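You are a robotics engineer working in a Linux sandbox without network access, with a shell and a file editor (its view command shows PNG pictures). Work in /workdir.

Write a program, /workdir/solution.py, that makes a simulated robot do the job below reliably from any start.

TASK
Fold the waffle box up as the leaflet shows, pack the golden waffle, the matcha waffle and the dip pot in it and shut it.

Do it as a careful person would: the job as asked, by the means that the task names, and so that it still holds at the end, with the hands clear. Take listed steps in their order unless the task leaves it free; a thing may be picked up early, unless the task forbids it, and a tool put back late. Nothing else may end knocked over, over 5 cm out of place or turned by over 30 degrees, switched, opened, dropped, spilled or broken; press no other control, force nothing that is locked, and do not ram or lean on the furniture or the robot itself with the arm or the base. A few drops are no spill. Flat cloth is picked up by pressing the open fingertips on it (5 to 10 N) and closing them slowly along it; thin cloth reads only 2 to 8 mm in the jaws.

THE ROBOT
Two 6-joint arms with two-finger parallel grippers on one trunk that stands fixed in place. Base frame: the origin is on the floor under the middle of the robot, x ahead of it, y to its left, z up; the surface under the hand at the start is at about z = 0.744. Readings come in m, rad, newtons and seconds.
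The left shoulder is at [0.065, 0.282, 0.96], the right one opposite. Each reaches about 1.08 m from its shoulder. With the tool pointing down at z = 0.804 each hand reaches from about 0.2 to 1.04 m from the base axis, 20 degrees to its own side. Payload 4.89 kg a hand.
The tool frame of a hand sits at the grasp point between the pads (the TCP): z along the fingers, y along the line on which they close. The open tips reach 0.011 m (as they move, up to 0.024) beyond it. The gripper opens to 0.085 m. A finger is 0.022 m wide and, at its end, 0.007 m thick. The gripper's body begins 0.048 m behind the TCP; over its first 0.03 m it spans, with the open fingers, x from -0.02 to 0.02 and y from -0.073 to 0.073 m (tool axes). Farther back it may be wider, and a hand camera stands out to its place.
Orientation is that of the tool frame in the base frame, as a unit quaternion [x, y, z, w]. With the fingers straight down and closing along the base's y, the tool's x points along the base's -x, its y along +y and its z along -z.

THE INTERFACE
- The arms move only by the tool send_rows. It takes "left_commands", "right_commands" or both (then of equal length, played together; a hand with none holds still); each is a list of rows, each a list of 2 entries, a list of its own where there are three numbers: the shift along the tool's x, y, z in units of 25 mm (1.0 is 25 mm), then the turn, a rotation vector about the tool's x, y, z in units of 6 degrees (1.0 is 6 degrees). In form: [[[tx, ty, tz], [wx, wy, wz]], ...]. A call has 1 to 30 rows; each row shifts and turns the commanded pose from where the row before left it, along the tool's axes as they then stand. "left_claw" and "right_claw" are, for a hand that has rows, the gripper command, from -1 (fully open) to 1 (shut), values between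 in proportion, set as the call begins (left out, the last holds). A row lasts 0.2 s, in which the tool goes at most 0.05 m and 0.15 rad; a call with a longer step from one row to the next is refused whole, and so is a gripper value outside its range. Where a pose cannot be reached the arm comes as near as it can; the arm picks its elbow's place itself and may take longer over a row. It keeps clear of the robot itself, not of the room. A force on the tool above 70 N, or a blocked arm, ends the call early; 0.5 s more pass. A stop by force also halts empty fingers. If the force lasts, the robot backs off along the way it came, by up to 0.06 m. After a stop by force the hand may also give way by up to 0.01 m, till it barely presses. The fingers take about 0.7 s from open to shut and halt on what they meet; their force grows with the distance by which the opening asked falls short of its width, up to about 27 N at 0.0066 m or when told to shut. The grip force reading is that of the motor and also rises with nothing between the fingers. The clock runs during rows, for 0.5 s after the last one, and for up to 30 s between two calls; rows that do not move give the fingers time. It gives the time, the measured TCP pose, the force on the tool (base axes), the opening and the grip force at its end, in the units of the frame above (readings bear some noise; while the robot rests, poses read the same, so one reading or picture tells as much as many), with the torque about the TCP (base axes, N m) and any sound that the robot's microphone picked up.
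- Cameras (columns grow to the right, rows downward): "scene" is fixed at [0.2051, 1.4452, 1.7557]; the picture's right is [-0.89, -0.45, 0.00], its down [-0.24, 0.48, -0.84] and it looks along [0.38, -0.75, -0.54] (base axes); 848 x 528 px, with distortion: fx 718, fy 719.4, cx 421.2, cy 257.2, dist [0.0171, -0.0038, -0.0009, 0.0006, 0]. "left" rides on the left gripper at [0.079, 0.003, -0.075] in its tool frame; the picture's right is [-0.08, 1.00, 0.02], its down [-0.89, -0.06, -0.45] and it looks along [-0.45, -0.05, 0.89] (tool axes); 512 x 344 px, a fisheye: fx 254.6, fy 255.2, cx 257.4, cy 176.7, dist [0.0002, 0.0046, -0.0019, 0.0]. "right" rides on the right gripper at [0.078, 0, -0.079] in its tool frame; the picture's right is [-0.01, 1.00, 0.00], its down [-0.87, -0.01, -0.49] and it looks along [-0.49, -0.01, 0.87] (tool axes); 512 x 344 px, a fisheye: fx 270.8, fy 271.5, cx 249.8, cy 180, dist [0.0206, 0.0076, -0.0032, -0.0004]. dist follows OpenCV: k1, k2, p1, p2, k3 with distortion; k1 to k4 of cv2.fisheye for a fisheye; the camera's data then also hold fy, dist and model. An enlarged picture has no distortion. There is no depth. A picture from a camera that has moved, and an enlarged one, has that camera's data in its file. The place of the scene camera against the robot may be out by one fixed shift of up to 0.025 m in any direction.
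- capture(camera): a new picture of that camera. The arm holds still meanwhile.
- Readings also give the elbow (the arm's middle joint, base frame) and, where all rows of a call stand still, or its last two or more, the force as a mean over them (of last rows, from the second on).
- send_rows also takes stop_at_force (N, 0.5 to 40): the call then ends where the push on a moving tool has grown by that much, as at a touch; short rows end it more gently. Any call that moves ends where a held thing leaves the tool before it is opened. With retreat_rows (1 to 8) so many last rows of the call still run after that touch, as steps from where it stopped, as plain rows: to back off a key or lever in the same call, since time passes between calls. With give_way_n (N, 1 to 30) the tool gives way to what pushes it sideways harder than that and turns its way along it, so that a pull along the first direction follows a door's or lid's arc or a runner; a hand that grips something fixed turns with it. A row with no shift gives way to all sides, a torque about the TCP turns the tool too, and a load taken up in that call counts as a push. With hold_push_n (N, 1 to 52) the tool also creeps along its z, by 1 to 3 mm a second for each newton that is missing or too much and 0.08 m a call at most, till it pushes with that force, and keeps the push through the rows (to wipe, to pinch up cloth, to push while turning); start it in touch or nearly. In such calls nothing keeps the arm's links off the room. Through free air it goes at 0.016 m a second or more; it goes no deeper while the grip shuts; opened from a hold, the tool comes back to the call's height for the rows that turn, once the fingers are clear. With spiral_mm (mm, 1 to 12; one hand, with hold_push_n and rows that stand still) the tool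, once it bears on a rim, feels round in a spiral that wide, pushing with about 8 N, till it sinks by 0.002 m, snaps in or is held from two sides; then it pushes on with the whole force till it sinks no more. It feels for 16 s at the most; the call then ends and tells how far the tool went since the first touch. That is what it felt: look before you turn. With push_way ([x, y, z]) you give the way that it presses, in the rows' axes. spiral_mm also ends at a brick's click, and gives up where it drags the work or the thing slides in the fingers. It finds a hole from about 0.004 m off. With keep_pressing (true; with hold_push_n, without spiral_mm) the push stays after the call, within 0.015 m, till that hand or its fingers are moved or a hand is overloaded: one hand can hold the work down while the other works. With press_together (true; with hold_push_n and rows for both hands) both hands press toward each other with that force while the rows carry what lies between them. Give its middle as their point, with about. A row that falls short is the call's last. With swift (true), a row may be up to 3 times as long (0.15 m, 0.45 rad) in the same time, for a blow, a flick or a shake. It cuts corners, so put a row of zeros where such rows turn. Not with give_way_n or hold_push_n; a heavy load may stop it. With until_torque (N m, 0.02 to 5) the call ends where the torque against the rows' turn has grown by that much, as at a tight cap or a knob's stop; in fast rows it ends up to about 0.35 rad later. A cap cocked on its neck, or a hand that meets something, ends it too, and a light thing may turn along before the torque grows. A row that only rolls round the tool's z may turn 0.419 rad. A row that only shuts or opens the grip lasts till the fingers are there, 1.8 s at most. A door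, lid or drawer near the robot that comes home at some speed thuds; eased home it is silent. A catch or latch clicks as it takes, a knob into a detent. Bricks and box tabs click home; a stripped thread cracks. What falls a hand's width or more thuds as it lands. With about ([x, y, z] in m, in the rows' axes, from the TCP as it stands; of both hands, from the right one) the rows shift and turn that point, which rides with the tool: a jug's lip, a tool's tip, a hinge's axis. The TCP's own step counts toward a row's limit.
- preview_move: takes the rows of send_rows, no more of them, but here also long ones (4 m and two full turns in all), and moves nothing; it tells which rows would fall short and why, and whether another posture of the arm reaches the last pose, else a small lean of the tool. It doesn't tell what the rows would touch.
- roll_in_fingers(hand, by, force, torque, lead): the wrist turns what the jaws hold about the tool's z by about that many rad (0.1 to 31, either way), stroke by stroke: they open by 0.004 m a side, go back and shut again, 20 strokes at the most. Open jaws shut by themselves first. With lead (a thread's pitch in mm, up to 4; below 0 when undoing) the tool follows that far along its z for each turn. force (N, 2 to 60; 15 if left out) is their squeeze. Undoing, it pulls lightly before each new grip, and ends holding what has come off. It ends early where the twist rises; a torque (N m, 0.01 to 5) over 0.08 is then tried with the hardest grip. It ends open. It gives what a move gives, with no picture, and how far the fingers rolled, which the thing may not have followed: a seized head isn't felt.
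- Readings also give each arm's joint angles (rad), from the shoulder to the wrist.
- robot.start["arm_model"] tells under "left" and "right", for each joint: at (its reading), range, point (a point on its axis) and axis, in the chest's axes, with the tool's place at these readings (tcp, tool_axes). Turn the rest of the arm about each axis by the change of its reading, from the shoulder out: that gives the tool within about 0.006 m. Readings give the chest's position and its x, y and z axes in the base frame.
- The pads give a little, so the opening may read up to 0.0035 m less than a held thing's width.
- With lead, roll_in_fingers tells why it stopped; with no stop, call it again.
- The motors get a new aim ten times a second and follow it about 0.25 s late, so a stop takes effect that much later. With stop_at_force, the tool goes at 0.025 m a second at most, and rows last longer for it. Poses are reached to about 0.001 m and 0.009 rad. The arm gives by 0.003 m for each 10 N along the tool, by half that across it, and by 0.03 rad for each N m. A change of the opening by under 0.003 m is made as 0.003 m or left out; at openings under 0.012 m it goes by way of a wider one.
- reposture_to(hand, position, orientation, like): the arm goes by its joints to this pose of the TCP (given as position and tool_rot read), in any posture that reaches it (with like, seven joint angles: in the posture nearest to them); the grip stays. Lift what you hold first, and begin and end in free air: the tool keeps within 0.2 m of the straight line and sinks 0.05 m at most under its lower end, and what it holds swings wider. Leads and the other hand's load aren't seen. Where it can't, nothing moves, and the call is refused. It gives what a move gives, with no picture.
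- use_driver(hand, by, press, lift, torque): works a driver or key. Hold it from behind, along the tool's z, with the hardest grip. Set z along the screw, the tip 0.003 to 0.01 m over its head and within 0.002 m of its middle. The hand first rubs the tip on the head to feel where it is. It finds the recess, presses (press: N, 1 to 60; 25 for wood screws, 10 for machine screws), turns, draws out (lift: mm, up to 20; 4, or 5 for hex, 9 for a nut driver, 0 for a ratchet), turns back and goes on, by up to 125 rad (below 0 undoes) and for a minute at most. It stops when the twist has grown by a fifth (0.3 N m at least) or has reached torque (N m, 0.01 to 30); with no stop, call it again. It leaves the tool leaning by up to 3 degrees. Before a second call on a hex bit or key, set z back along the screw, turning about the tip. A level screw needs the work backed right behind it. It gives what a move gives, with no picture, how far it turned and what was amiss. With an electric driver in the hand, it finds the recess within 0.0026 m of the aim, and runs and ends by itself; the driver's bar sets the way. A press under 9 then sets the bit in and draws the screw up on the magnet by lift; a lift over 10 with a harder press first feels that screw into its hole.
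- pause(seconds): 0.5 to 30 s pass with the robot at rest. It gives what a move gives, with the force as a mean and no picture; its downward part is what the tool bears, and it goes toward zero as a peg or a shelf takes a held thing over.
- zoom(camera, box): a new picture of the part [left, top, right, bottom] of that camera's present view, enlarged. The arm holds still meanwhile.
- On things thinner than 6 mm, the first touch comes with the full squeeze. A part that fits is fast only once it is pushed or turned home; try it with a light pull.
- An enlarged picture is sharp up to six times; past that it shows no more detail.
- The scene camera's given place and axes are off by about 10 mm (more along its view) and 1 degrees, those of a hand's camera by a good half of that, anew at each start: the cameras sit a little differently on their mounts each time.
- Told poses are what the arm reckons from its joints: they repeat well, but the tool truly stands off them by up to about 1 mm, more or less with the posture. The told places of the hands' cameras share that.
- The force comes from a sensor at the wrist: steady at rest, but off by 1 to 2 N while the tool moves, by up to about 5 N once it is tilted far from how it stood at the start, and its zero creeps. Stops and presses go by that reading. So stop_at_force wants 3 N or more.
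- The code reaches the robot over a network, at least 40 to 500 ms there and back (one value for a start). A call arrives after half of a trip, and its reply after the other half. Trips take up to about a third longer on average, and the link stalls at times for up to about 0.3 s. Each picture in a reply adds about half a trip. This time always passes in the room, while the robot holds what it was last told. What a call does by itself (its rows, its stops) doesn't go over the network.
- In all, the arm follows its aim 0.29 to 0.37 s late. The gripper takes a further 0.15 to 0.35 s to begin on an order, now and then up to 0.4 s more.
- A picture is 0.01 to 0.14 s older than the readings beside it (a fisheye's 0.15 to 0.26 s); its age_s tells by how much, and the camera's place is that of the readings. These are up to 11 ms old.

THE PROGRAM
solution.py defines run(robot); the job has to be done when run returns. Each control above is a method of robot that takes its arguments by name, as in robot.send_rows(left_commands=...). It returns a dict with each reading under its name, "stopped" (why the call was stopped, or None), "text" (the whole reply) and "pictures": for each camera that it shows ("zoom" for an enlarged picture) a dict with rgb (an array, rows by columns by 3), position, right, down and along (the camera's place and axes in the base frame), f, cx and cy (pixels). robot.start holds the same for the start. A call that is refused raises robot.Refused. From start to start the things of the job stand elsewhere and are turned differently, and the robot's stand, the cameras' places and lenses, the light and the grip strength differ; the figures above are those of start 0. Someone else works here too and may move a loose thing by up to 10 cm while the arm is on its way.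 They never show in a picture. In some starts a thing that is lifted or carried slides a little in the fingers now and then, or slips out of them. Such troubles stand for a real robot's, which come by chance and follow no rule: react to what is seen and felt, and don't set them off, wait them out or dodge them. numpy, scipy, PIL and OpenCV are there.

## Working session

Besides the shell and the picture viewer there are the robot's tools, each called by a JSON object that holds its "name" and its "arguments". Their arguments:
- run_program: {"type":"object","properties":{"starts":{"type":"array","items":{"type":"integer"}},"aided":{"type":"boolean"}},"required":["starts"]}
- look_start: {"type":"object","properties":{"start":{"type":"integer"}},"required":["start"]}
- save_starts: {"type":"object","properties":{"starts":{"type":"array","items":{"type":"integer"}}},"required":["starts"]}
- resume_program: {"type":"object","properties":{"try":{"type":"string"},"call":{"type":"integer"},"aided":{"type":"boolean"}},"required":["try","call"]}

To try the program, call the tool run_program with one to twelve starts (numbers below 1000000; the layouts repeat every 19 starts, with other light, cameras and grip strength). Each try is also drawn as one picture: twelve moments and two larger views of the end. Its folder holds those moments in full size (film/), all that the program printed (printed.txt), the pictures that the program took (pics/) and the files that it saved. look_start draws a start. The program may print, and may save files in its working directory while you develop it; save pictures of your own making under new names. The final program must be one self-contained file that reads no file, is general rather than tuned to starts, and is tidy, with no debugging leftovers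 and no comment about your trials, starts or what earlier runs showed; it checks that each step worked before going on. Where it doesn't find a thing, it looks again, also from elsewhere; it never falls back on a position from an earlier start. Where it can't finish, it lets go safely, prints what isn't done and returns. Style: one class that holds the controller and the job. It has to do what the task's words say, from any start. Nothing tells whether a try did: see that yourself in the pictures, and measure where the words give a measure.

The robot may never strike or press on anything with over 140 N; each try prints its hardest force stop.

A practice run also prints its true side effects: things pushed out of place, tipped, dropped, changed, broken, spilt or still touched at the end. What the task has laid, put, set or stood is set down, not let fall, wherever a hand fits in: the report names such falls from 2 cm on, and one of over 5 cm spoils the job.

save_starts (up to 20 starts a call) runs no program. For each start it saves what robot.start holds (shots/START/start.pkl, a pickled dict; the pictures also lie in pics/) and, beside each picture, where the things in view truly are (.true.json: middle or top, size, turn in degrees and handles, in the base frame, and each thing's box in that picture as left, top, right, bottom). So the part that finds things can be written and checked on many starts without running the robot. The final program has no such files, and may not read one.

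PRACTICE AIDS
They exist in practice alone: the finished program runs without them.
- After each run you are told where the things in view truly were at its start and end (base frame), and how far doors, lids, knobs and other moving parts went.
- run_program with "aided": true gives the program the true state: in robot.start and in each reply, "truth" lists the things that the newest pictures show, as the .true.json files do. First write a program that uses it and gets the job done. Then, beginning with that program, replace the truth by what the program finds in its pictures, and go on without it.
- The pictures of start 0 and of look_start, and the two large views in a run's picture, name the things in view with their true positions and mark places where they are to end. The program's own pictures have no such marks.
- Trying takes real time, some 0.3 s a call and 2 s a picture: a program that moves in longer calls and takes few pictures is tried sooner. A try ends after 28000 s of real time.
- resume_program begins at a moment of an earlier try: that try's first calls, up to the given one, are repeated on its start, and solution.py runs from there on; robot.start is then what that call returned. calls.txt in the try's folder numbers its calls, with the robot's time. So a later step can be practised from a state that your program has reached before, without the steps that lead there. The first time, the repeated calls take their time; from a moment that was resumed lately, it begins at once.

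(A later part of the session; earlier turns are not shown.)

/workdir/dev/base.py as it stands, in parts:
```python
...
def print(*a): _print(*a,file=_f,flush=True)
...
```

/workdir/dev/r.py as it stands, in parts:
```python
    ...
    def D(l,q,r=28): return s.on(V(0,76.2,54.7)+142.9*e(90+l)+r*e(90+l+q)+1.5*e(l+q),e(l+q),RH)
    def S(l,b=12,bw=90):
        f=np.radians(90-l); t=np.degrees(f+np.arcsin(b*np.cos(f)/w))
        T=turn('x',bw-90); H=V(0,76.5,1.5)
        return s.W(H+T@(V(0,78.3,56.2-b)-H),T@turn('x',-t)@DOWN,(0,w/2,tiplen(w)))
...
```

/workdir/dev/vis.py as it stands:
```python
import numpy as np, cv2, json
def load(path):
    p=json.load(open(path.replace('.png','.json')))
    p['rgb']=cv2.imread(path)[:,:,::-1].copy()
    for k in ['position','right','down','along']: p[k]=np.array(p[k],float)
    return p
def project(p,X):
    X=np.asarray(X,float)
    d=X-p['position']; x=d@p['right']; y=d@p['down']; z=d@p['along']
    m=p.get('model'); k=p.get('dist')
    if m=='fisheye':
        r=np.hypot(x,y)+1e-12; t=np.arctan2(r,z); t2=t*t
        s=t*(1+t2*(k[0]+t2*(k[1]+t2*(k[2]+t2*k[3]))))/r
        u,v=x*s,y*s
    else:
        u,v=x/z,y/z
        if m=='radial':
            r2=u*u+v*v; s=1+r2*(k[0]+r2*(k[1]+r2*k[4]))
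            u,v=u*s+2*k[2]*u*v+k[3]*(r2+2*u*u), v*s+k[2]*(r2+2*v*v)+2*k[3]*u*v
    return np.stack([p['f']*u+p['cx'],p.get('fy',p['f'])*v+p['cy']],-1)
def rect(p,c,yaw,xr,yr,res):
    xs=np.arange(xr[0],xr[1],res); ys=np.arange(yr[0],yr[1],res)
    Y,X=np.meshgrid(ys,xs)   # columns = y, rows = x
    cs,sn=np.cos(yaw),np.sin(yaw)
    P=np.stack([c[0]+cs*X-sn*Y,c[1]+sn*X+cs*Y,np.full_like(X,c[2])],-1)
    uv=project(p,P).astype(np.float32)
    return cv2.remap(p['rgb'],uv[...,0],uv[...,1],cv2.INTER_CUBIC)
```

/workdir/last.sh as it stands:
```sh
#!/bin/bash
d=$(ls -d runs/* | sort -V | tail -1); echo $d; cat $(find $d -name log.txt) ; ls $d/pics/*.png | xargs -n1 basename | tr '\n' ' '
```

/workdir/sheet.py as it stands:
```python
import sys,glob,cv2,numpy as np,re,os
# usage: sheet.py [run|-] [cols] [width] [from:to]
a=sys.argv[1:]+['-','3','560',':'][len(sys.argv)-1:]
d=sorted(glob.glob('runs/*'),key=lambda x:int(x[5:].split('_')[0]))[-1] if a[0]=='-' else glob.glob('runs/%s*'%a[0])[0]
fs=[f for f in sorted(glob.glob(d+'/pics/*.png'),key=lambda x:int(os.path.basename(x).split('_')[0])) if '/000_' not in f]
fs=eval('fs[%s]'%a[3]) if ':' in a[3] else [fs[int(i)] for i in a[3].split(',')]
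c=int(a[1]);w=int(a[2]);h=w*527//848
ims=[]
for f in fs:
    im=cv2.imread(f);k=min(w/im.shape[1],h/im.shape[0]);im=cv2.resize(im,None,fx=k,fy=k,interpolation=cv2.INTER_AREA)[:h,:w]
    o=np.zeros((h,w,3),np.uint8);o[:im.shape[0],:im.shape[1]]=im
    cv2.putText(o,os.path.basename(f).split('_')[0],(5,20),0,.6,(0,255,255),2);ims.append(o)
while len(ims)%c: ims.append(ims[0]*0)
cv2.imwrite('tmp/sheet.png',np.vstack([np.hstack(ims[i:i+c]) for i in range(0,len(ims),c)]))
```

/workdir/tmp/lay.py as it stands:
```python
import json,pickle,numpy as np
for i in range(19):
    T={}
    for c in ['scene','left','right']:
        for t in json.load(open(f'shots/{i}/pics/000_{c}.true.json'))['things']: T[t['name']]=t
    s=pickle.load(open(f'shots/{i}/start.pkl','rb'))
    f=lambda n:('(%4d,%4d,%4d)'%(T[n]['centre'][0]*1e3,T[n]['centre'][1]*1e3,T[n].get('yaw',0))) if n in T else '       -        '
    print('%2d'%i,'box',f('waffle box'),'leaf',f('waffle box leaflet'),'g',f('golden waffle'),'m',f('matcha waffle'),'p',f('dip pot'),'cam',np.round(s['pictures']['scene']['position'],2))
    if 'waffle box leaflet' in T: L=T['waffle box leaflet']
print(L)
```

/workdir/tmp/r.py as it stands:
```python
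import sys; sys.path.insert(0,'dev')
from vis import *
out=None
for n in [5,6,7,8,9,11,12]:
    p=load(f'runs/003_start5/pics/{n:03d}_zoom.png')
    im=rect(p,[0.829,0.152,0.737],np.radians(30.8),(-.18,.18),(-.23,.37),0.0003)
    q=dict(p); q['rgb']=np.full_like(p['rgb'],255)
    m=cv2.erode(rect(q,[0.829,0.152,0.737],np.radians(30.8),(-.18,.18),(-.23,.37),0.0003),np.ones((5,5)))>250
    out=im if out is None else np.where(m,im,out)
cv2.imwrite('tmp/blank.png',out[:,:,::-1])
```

```bash
cd /workdir && ./last.sh | cut -c1-230; python3 sheet.py - 2 700
```

```text
runs/039_start9
428 away l at [ -0.6 220.1 129.1] err [-0.6  0.1 -0.9] F [-2.3  0.4 -2.9] w0.0 box[0.  0.  1.2] y21 t0 WT=82.2 FW=89.7 IW=97 LF=59.9 LFE=89.7 L=25 RS=88.9 LS=88.8 LLW=89.2 RLW=90.4 RBE=84.9 LBE=84.9
432 open l at [ -0.7 219.4 108.6] err [-0.7 -0.6 -1.4] F [-2.8  0.2 -2.3] w75.2 box[0.  0.  1.2] y21 t0 WT=82.2 FW=89.7 IW=97 LFE=89.7 L=25 LF=59.9 RS=88.9 LS=88.8 LLW=89.2 RLW=90.4 BW=39.5 RBE=84.9
   shot box[0.  0.  1.2] y21 t0 WT=82.2 FW=89.7 IW=97 LFE=89.7 L=25 LF=59.9 RS=88.9 LS=88.8 LLW=89.2 RLW=90.4 BW=39.5 RBE=84.9
435 u l at [-0.3 78.7 77.4] err [-0.3 -0.2 -0.1] F [-3.3  1.4 -2.9] w75.2 box[0.  0.  1.2] y21 t0 WT=82.2 L=34.6 FW=89.6 IW=97 BW=76.7 LFE=89.6 LBE=88.6 RBE=88.6 LLW=89.2 RLW=90.4 LF=59.9 RS=88.9
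436 s55 l at [-0.6 44.  62.4] err [-0.6 -0.4 -0.3] F [-2.   2.6 -1.2] w75.2 box[0.  0.  2.2] y21 t0 WT=82.2 L=52.6 FW=89.6 IW=97 BW=90.5 LF=59.9 LBE=90 LFE=89.6 RBE=90 LLW=89.2 RLW=90.4 LS=88.8
   shot box[0.  0.  1.2] y21 t0 WT=82.2 L=52.6 FW=89.6 IW=97 BW=90.5 LF=59.9 LBE=90 LFE=89.6 RBE=90 LLW=89.2 RLW=90.4 LS=88.8
438 rup r at [  0.3 -64.6  68.8] err [0. 0. 0.] F [-1.4 -0.   0.6] w0.0 box[ 0.2 -2.2  1.2] y21 t0 WT=82.2 L=51.7 LF=59.9 BW=90.4 IW=97 FW=89.5 LBE=90 RBE=90 LFE=89.6 LLW=89.2 RLW=90.4 LS=88.8
440 round r at [   0.  -120.5  124.8] err [ 0.  -0.5 -0.2] F [-1.6 -0.2  0. ] w0.0 box[ 0.2 -2.2  1.2] y21 t0 L=51 BW=90.4 LF=59.9 LBE=90 RBE=90 LLW=89.2 RLW=90.4 WT=82.2 LS=88.8 RS=88.9 FW=89.5 IW=97
441 b l at [-0.  41.3 56. ] err [-0.   0.1  0.7] F [-2.5  0.5 -0.1] w75.2 box[ 0.4 -4.5  1.2] y21 t0 L=63.5 BW=90.5 LF=59.9 LBE=90 RBE=90 LLW=89.2 WT=82.2 RLW=90.4 LS=88.8 RS=88.9 FW=89.5 IW=97
   shot box[ 0.4 -4.5  1.2] y21 t0 L=63.5 BW=90.5 LF=59.9 LBE=90 RBE=90 LLW=89.2 WT=82.2 RLW=90.4 LS=88.8 RS=88.9 FW=89.5 IW=97
443 tuck r at [  0.7 -68.5  82. ] err [ 0.7 -1.5  1.1] F [-1.7 -3.1  2. ] w0.0 box[0.4 0.9 1.2] y21 t0 LF=95.6 L=69.1 WT=82.2 BW=89 FW=89.5 IW=97 LBE=89.5 RBE=89.5 LFE=89.6 LLW=89.2 RLW=90.4 LS=88.8
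443  l at [-0.4 42.  54.4] err [-0.4  0.7 -0.8] F [-2.1  4.1 -1.4] w75.2 box[0.4 0.9 1.2] y21 t0 LF=95.6 L=69.1 WT=82.2 BW=89 FW=89.5 IW=97 LBE=89.5 RBE=89.5 LFE=89.6 LLW=89.2 RLW=90.4 LS=88.8
445 in r at [  0.8 -72.   61.2] err [ 0.8 -1.8  0.5] F [-0.4 -2.   2.7] w0.0 box[0.7 1.9 1.2] y21 t0 LF=96.9 WT=82.2 L=76.9 BW=89.4 FW=89.5 IW=97 LBE=89.6 RBE=89.6 LFE=89.6 LLW=89.2 RLW=90.4 LS=88.8
445 in l at [-0.5 40.9 49.2] err [-0.5  0.8 -1. ] F [-0.8  3.6 -0.8] w75.2 box[0.7 1.9 1.2] y21 t0 LF=96.9 WT=82.2 L=76.9 BW=89.4 FW=89.5 IW=97 LBE=89.6 RBE=89.6 LFE=89.6 LLW=89.2 RLW=90.4 LS=88.8
447 back r at [  -0.2 -170.7  169.7] err [-0.2 -0.7 -0.3] F [-1.2  0.3  0.6] w0.0 box[ 0.2 -2.2  1.2] y21 t0 L=77.5 BW=87.1 LBE=89.4 RBE=89.4 LLW=89.2 RLW=90.4 LS=88.8 LF=94.3 RS=88.8 WT=82.2 IW=97 FW=89.5
448 dn l at [-0.4 39.6 41.5] err [-0.4 -0.2  0.5] F [0.9 0.4 2.1] w75.2 box[ 0.8 -3.5  1.2] y21 t0 L=89.9 BW=88.1 LBE=90.1 RBE=90 LLW=89.2 RLW=90.4 LS=89 RS=89 LF=89.6 WT=82.2 IW=97 FW=89.5
449 dn l at [-0.6 39.9 39.7] err [-0.6 -0.2  1.3] F [-0.6  0.1  3.3] w75.2 box[ 0.8 -3.5  1.2] y21 t0 L=92.5 BW=89 LBE=91.2 RBE=91.2 LLW=89.2 RLW=90.4 LS=89.4 RS=89.4 LF=87.6 WT=82.2 IW=97 FW=89.5
470 held l at [-0.5 40.  39.2] err [-0.5 -0.1  0.8] F [-0.2  0.2  2.5] w75.2 box[ 0.8 -3.5  1.2] y21 t0 L=93.1 BW=88.9 LBE=91 RBE=90.9 LLW=89.2 RLW=90.4 LS=89.6 RS=89.6 LF=86.9 WT=82.2 IW=97 FW=89.5
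471 up l at [-0.4 42.7 42.5] err [-0.4 -0.4 -0.9] F [ 0.5 -0.4  0.2] w75.2 box[ 0.8 -3.5  1.2] y21 t0 L=94 BW=87.8 LBE=89.5 RBE=89.5 LLW=89.2 RLW=90.4 LS=89.6 RS=89.6 LF=85.8 WT=82.2 IW=97 FW=89.5
473 up l at [-0.2 45.7 47.8] err [-0.2 -0.5 -0.6] F [ 0.6 -1.6  0. ] w75.2 box[ 0.8 -3.5  1.2] y21 t0 L=94 BW=87.8 LBE=89.5 RBE=89.5 LLW=89.2 RLW=90.4 LS=89.6 RS=89.6 LF=85.8 WT=82.2 IW=97 FW=89.5
474 up l at [ -0.3 107.  177.2] err [-0.3  0.9 -1.2] F [ 0.1 -1.  -0.2] w75.2 box[ 0.8 -3.5  1.2] y21 t0 WT=82.2 BW=87.8 L=94 LBE=89.5 RBE=89.5 FW=89.5 IW=97 LF=85.8 LFE=89.6 LLW=89.2 RLW=90.4 LS=89.6
487 free l at [ -0.2 106.8 177.1] err [-0.2  0.7 -1.3] F [ 0.1 -0.5  0.3] w75.2 box[ 0.8 -3.5  1.2] y21 t0 BW=87.8 L=94 LBE=89.5 RBE=89.5 LFE=89.6 LLW=89.2 RLW=90.4 LS=89.6 RS=89.6 WT=82.2 FW=89.5 IW=97
497 free l at [ -0.2 106.8 177.1] err [-0.2  0.7 -1.3] F [ 0.3 -0.6  0.1] w75.2 box[ 0.8 -3.5  1.2] y21 t0 BW=87.8 L=94 LBE=89.5 RBE=89.5 LFE=89.6 LLW=89.2 RLW=90.4 LS=89.6 RS=89.6 WT=82.2 FW=89.5 IW=97
508 free l at [ -0.2 106.8 177.1] err [-0.2  0.7 -1.3] F [ 0.2 -0.5  0.2] w75.2 box[ 0.8 -3.5  1.2] y21 t0 BW=87.8 L=94 LBE=89.5 RBE=89.5 LFE=89.6 LLW=89.2 RLW=90.4 LS=89.6 RS=89.6 WT=82.2 FW=89.5 IW=97
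   shot box[ 0.8 -3.5  1.2] y21 t0 BW=87.8 L=94 LBE=89.5 RBE=89.5 LFE=89.6 LLW=89.2 RLW=90.4 LS=89.6 RS=89.6 WT=82.2 FW=89.5 IW=97
233_scene.png 234_zoom.png 237_zoom.png 241_zoom.png 257_zoom.png 
```

View /workdir/tmp/sheet.png

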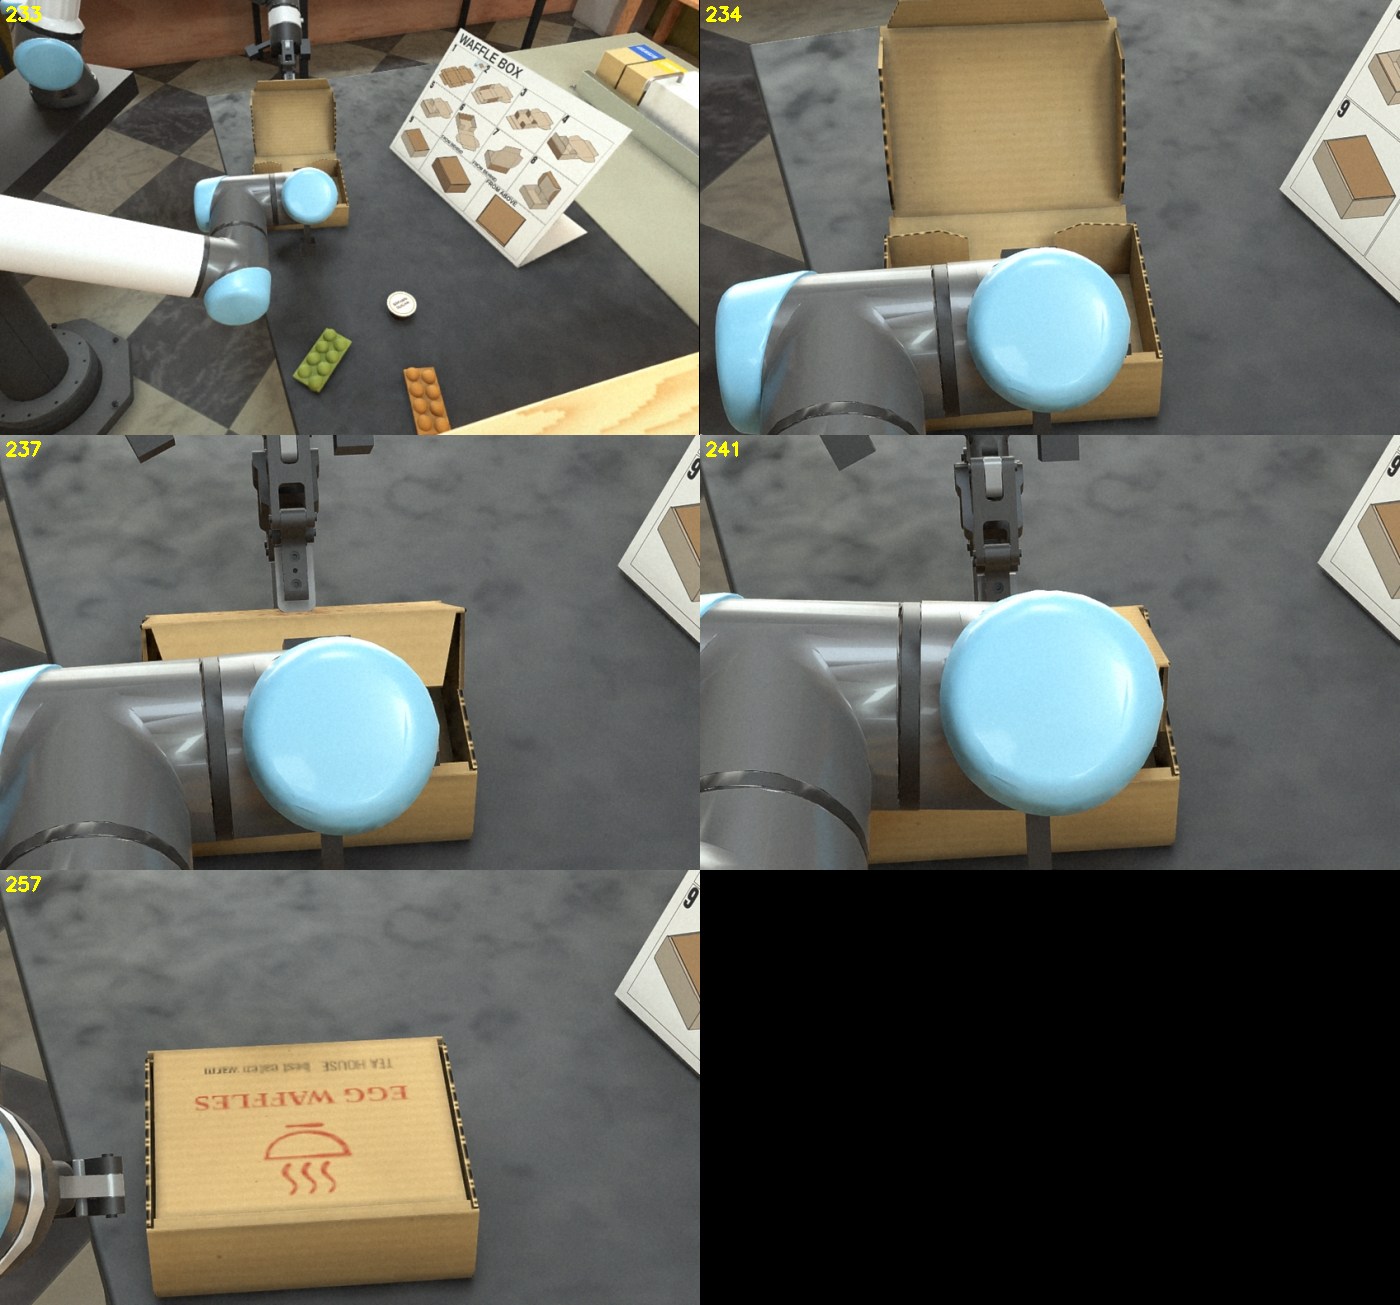

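```bash
cd /workdir && cp dev/r.py dev/r_close.py
cat tmp/top.py; python3 tmp/lay.py
```

```text
import sys,pickle; sys.path.insert(0,'dev')
from vis import *
ims=[]
for i in range(19):
    s=pickle.load(open(f'shots/{i}/start.pkl','rb'))
    b=[t for t in json.load(open(f'shots/{i}/pics/000_scene.true.json'))['things'] if t['name']=='waffle box'][0]
    res=.004
    im=rect(s['pictures']['scene'],[0,0,b['foot_top_z'][0]],0,(.3,1.4),(-.8,.9),res)[:,:,::-1].copy()
    for y,c in [(.42,(0,255,0)),(-.42,(0,0,255))]:
        cv2.circle(im,(int((y+.8)/res),int((.06-.3)/res)),int(.927/res),c,1)
    im=im[::-1,::-1].copy(); cv2.putText(im,str(i),(5,25),0,.8,(255,0,255),2); ims.append(im)
ims.append(ims[0]*0)
cv2.imwrite('tmp/top.png',np.vstack([np.hstack(ims[k:k+4]) for k in range(0,20,4)]))
 0 box ( 749, 220, -37) leaf        -         g ( 756,-267, 115) m ( 920,-294,  57) p ( 829, -84, 126) cam [0.21 1.45 1.76]
 1 box ( 839,  11, 169) leaf        -         g ( 869,-385, -44) m ( 648,-347, 113) p ( 958,-382,  70) cam [0.67 0.42 1.59]
 2 box ( 812, 155,   7) leaf        -         g (1043,  84,-103) m ( 925,-134,-170) p (1045,-147, 116) cam [ 1.02 -0.42  1.62]
 3 box ( 778,-195, -24) leaf        -         g ( 896,-475,  78) m ( 690,-541,  29) p ( 605,-415,   6) cam [0.85 0.5  1.49]
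 4 box ( 775,  21,-175) leaf        -         g ( 710,-399,-164) m ( 867,-503,  32) p ( 893,-363,-135) cam [0.58 0.43 1.5 ]
 5 box ( 829, 152,  31) leaf        -         g ( 919,-220, 135) m (1050,-296, -68) p ( 762,-253,  42) cam [0.57 0.08 1.8 ]
 6 box ( 777,  12,  -2) leaf        -         g ( 903,-308,  -7) m ( 721,-436,  64) p ( 868,-399,  68) cam [0.22 1.   2.  ]
 7 box ( 702, 353,  53) leaf        -         g ( 917, 234, 174) m ( 884,  67,  32) p ( 964,  33,  -9) cam [ 0.89 -0.18  1.6 ]
 8 box ( 786, 224, 158) leaf        -         g ( 871,-254,  86) m ( 767,-464, 103) p ( 854,-369,  35) cam [ 0.31 -0.63  1.78]
 9 box ( 703, 255,  20) leaf        -         g (1012,-119, -70) m ( 846, -94,  73) p ( 951,  35,  44) cam [ 0.92 -0.51  1.49]
10 box ( 805,  22, 149) leaf        -         g ( 667,-356, 168) m ( 801,-366,  64) p ( 874,-457, -38) cam [0.57 1.18 1.83]
11 box ( 760, 197,  12) leaf        -         g ( 673,-162, 104) m ( 763, -77, 111) p (1067,-292, -13) cam [0.43 0.79 1.42]
12 box ( 779, -97, 157) leaf        -         g ( 637,-455, -98) m ( 781,-493,  70) p ( 880,-580,-125) cam [0.44 1.04 1.81]
13 box ( 849, -61, 157) leaf        -         g ( 760,-608,-118) m ( 646,-463, -84) p ( 882,-585,  22) cam [0.75 0.52 1.9 ]
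14 box ( 752, 183,  29) leaf        -         g ( 790,-396,  95) m (1016,-279, 147) p ( 952,-139,  68) cam [-0.03  1.26  1.74]
15 box ( 809, 232, 155) leaf        -         g ( 966,-262,   3) m ( 824,-238,  96) p ( 939, -57, -75) cam [ 0.52 -0.39  1.6 ]
16 box ( 756,  -2,  -1) leaf        -         g ( 838,-278, -74) m ( 779,-412, 144) p ( 964,-335,  59) cam [-0.21  1.48  1.98]
17 box ( 827, 318,  36) leaf        -         g ( 791,-139,  -7) m (1053, -97, 169) p ( 762,  21, 114) cam [ 0.79 -0.61  1.88]
18 box ( 754, 427,  77) leaf        -         g ( 831, 110,-168) m (1087, 278,  82) p ( 724, 191,  62) cam [0.17 0.77 1.39]Traceback (most recent call last):
  File "/workdir/tmp/lay.py", line 10, in <module>
    print(L)
          ^
NameError: name 'L' is not defined
```

View /workdir/tmp/top.png

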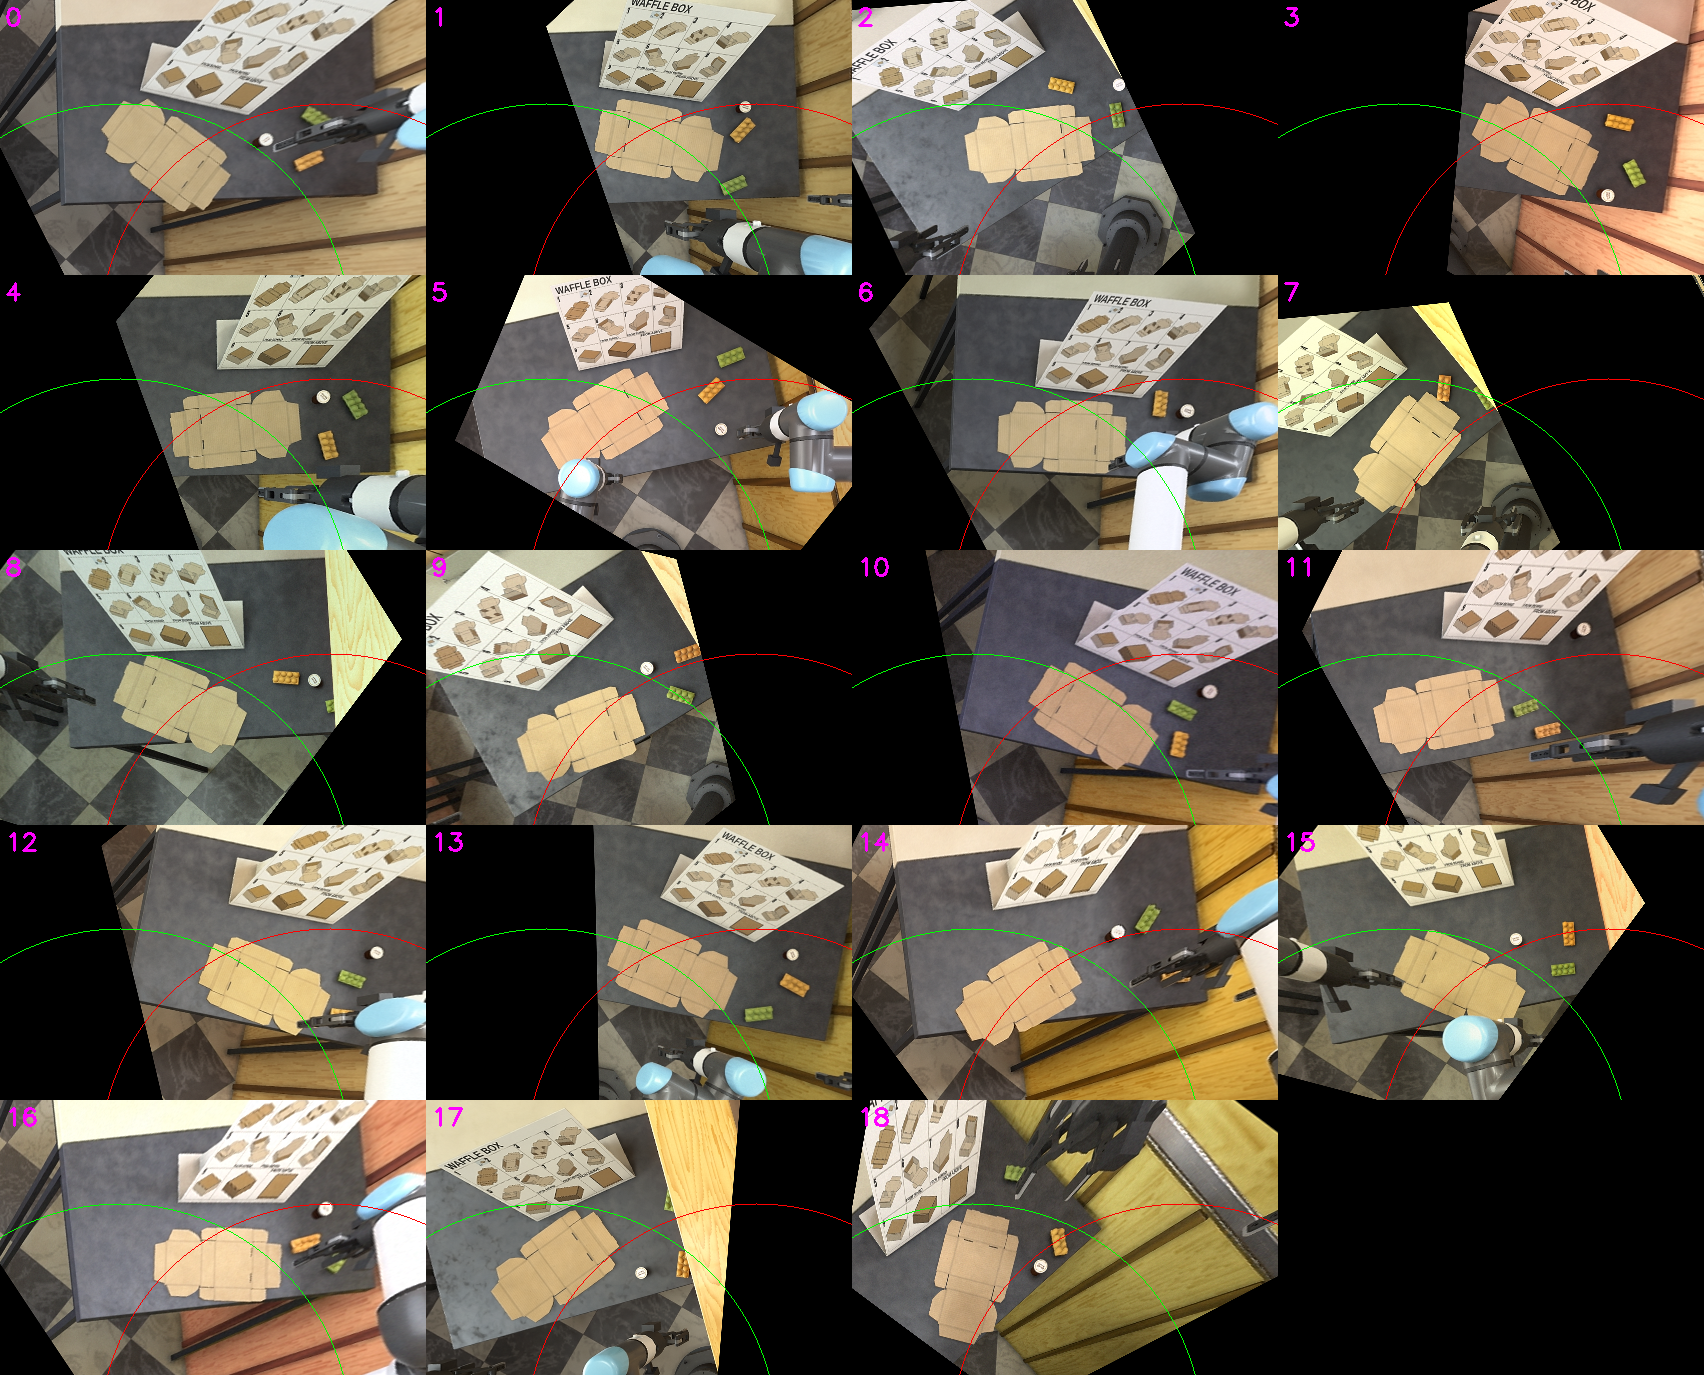

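```bash
cd /workdir
python3 - <<'EOF'
import pickle,json,numpy as np,cv2
s=pickle.load(open('shots/0/start.pkl','rb'))
for h in ('left','right'):
    m=s['arm_model'][h]; print({k:v for k,v in m.items() if k!='joints'}); 
    for j in m.get('joints',[]): print(j)
for i in range(19):
    s=pickle.load(open(f'shots/{i}/start.pkl','rb'))
    T={}
    for c in ['scene','left','right']:
        for t in json.load(open(f'shots/{i}/pics/000_{c}.true.json'))['things']: T[t['name']]=t
    print(i,[ (np.array(T[n]['size'])*1e3).round().astype(int).tolist() for n in ('golden waffle','matcha waffle','dip pot') if n in T], np.round(s['left_position'],2),np.round(s['right_position'],2),T['waffle box']['foot_top_z'][0])
print(T['dip pot'],T['golden waffle'])
ims=[]
for i in (3,7,13,18):
    r=[cv2.resize(cv2.imread(f'shots/{i}/pics/000_{c}.png'),(512,330)) for c in ('scene','left','right')]
    ims.append(np.hstack(r))
cv2.imwrite('tmp/m0.png',np.vstack(ims))
EOF
```

```text
{'at': [-0.03648, 0.1597, 0.0, 1.56835, 1.72788, 1.56853, -0.03595], 'range': [[-2.96706, 2.96706], [-1.65806, 1.95477], [0.0, 0.0], [0.03491, 2.86234], [-1.15192, 4.76475], [-2.96706, 2.96706], [-3.05433, 3.05433]], 'point': [[0.06, 0.42, 0.0], [0.065, 0.2821, 0.0], [0.065, 0.2821, 0.0], [0.1278, 0.4155, 0.4196], [0.5147, 0.4296, 0.3582], [0.5194, 0.3027, 0.3582], [0.6193, 0.3061, 0.2582]], 'axis': [[0.0, 0.0, -1.0], [-0.0365, 0.9993, 0.0], [0.0, 0.0, 0.0], [-0.0365, 0.9993, 0.0], [0.0365, -0.9993, 0.0], [0.9993, 0.0365, -0.0002], [0.0001, 0.0022, 1.0]], 'slides': [False, False, False, False, False, False, False], 'tcp': [0.6193, 0.3058, 0.1161], 'tool_axes': [[-1.0, -0.0006, 0.0001], [-0.0006, 1.0, -0.0022], [-0.0001, -0.0022, -1.0]]}
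{'at': [-0.05079, 0.30788, 0.0, 1.52524, 1.83452, 1.57062, -0.05027], 'range': [[-2.96706, 2.96706], [-1.65806, 1.95477], [0.0, 0.0], [0.03491, 2.86234], [-1.15192, 4.76475], [-2.96706, 2.96706], [-3.05433, 3.05433]], 'point': [[0.06, -0.42, 0.0], [0.067, -0.2822, 0.0], [0.067, -0.2822, 0.0], [0.189, -0.4195, 0.405], [0.5671, -0.4388, 0.3034], [0.5735, -0.3119, 0.3034], [0.6735, -0.317, 0.2035]], 'axis': [[0.0, 0.0, 1.0], [0.0507, 0.9987, 0.0], [0.0, 0.0, 0.0], [0.0507, 0.9987, 0.0], [-0.0507, -0.9987, 0.0], [-0.9987, 0.0507, -0.0014], [0.0014, 0.0001, -1.0]], 'slides': [False, False, False, False, False, False, False], 'tcp': [0.6737, -0.317, 0.0615], 'tool_axes': [[-1.0, 0.0005, -0.0014], [0.0005, 1.0, 0.0001], [0.0014, 0.0001, -1.0]]}
0 [[100, 47, 19], [100, 47, 19], [46, 46, 24]] [0.62 0.31 1.08] [ 0.67 -0.32  1.02] 0.744
1 [[103, 48, 20], [103, 48, 20], [44, 44, 25]] [0.56 0.06 1.08] [ 0.61 -0.42  0.99] 0.741
2 [[99, 47, 19], [99, 47, 19], [48, 48, 23]] [0.62 0.28 1.  ] [ 0.54 -0.17  1.01] 0.748
3 [[107, 50, 19], [107, 50, 19], [50, 50, 24]] [ 0.47 -0.05  1.01] [ 0.36 -0.43  1.  ] 0.748
4 [[108, 51, 22], [108, 51, 22], [49, 49, 26]] [0.56 0.06 1.07] [ 0.6  -0.46  1.  ] 0.741
5 [[105, 49, 19], [105, 49, 19], [46, 46, 25]] [0.57 0.19 1.  ] [ 0.69 -0.28  1.01] 0.734
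6 [[102, 48, 22], [102, 48, 22], [51, 51, 26]] [0.55 0.12 1.06] [ 0.63 -0.4   1.07] 0.732
7 [[105, 50, 19], [105, 50, 19], [44, 44, 23]] [0.57 0.42 0.98] [ 0.56 -0.04  1.01] 0.733
8 [[102, 48, 21], [102, 48, 21], [48, 48, 25]] [0.62 0.19 1.08] [ 0.38 -0.64  1.14] 0.745
9 [[104, 49, 21], [104, 49, 21], [50, 50, 23]] [0.57 0.37 1.02] [ 0.55 -0.12  1.05] 0.741
10 [[99, 46, 21], [99, 46, 21], [50, 50, 22]] [0.56 0.02 1.07] [ 0.54 -0.39  0.98] 0.732
11 [[95, 45, 20], [95, 45, 20], [49, 49, 24]] [0.5  0.26 1.06] [ 0.71 -0.35  0.99] 0.733
12 [[97, 46, 19], [97, 46, 19], [47, 47, 22]] [0.56 0.05 1.06] [ 0.54 -0.52  0.99] 0.738
13 [[110, 52, 20], [110, 52, 20], [44, 44, 25]] [0.56 0.   0.99] [ 0.47 -0.5   1.  ] 0.749
14 [[110, 52, 21], [110, 52, 21], [50, 50, 25]] [0.54 0.15 1.04] [ 0.52 -0.21  1.01] 0.742
15 [[95, 44, 21], [95, 44, 21], [46, 46, 23]] [0.7  0.24 0.99] [ 0.53 -0.17  0.97] 0.735
16 [[109, 51, 22], [109, 51, 22], [50, 50, 25]] [0.55 0.09 1.02] [ 0.52 -0.33  1.05] 0.745
17 [[103, 48, 20], [103, 48, 20], [45, 45, 22]] [0.5  0.36 1.  ] [ 0.59 -0.2   1.01] 0.739
18 [[102, 48, 19], [102, 48, 19], [50, 50, 23]] [0.59 0.49 1.08] [ 0.56 -0.02  1.06] 0.742
{'name': 'dip pot', 'centre': [0.724, 0.191, 0.753], 'size': [0.05, 0.05, 0.023], 'yaw': 62.0, 'tilt': 0, 'foot_top_z': [0.742, 0.765], 'box': [347, 205, 375, 234]} {'name': 'golden waffle', 'centre': [0.831, 0.11, 0.751], 'size': [0.102, 0.048, 0.019], 'yaw': -168.0, 'tilt': 0, 'foot_top_z': [0.742, 0.761], 'box': [292, 245, 326, 291]}
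```

View /workdir/tmp/m0.png

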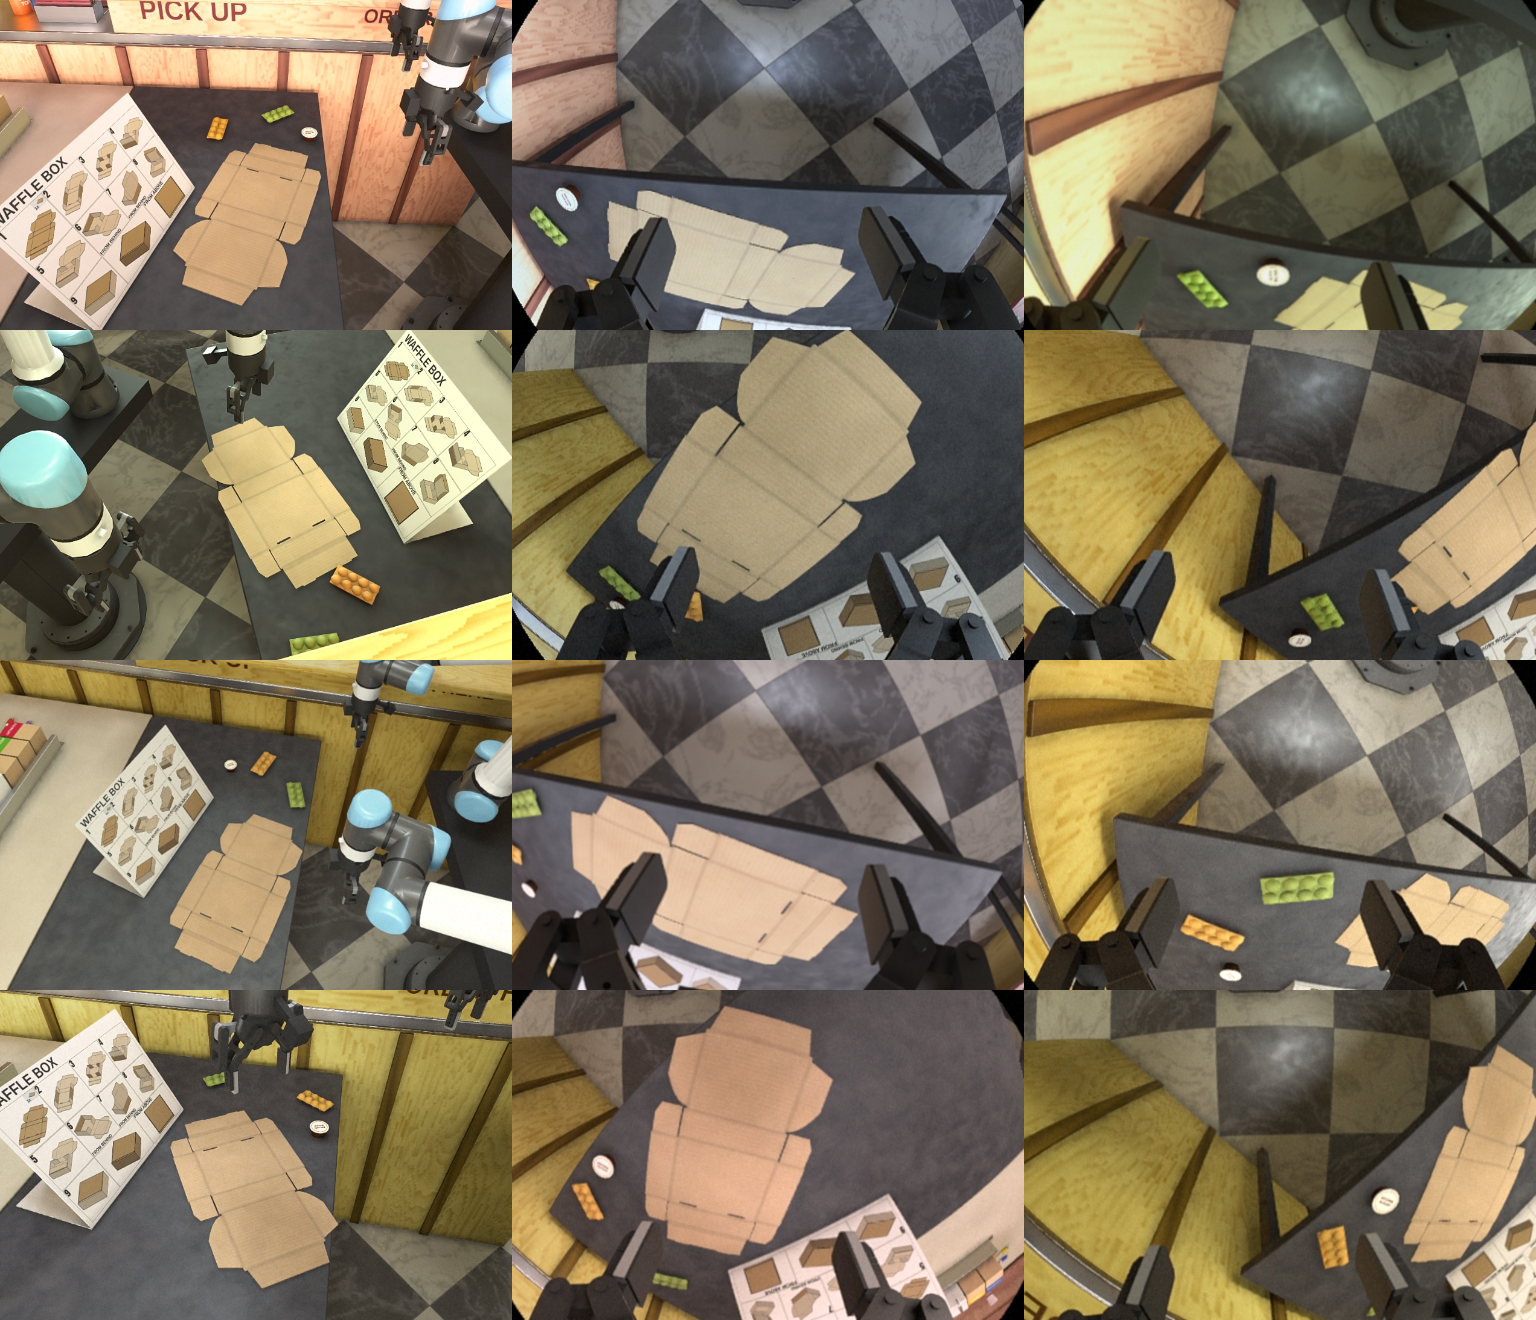

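```bash
cd /workdir && cat dev/vis.py && python3 - <<'EOF'
import cv2,numpy as np
ims=[]
for i in (13,17,10,7):
    im=cv2.imread(f'shots/{i}/pics/000_scene.png')
    ims.append(im)
cv2.imwrite('tmp/m0.png',np.vstack([np.hstack(ims[:2]),np.hstack(ims[2:])]))
EOF
```

```text
import numpy as np, cv2, json
def load(path):
    p=json.load(open(path.replace('.png','.json')))
    p['rgb']=cv2.imread(path)[:,:,::-1].copy()
    for k in ['position','right','down','along']: p[k]=np.array(p[k],float)
    return p
def project(p,X):
    X=np.asarray(X,float)
    d=X-p['position']; x=d@p['right']; y=d@p['down']; z=d@p['along']
    m=p.get('model'); k=p.get('dist')
    if m=='fisheye':
        r=np.hypot(x,y)+1e-12; t=np.arctan2(r,z); t2=t*t
        s=t*(1+t2*(k[0]+t2*(k[1]+t2*(k[2]+t2*k[3]))))/r
        u,v=x*s,y*s
    else:
        u,v=x/z,y/z
        if m=='radial':
            r2=u*u+v*v; s=1+r2*(k[0]+r2*(k[1]+r2*k[4]))
            u,v=u*s+2*k[2]*u*v+k[3]*(r2+2*u*u), v*s+k[2]*(r2+2*v*v)+2*k[3]*u*v
    return np.stack([p['f']*u+p['cx'],p.get('fy',p['f'])*v+p['cy']],-1)
def rect(p,c,yaw,xr,yr,res):
    xs=np.arange(xr[0],xr[1],res); ys=np.arange(yr[0],yr[1],res)
    Y,X=np.meshgrid(ys,xs)   # columns = y, rows = x
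    cs,sn=np.cos(yaw),np.sin(yaw)
    P=np.stack([c[0]+cs*X-sn*Y,c[1]+sn*X+cs*Y,np.full_like(X,c[2])],-1)
    uv=project(p,P).astype(np.float32)
    return cv2.remap(p['rgb'],uv[...,0],uv[...,1],cv2.INTER_CUBIC)
```

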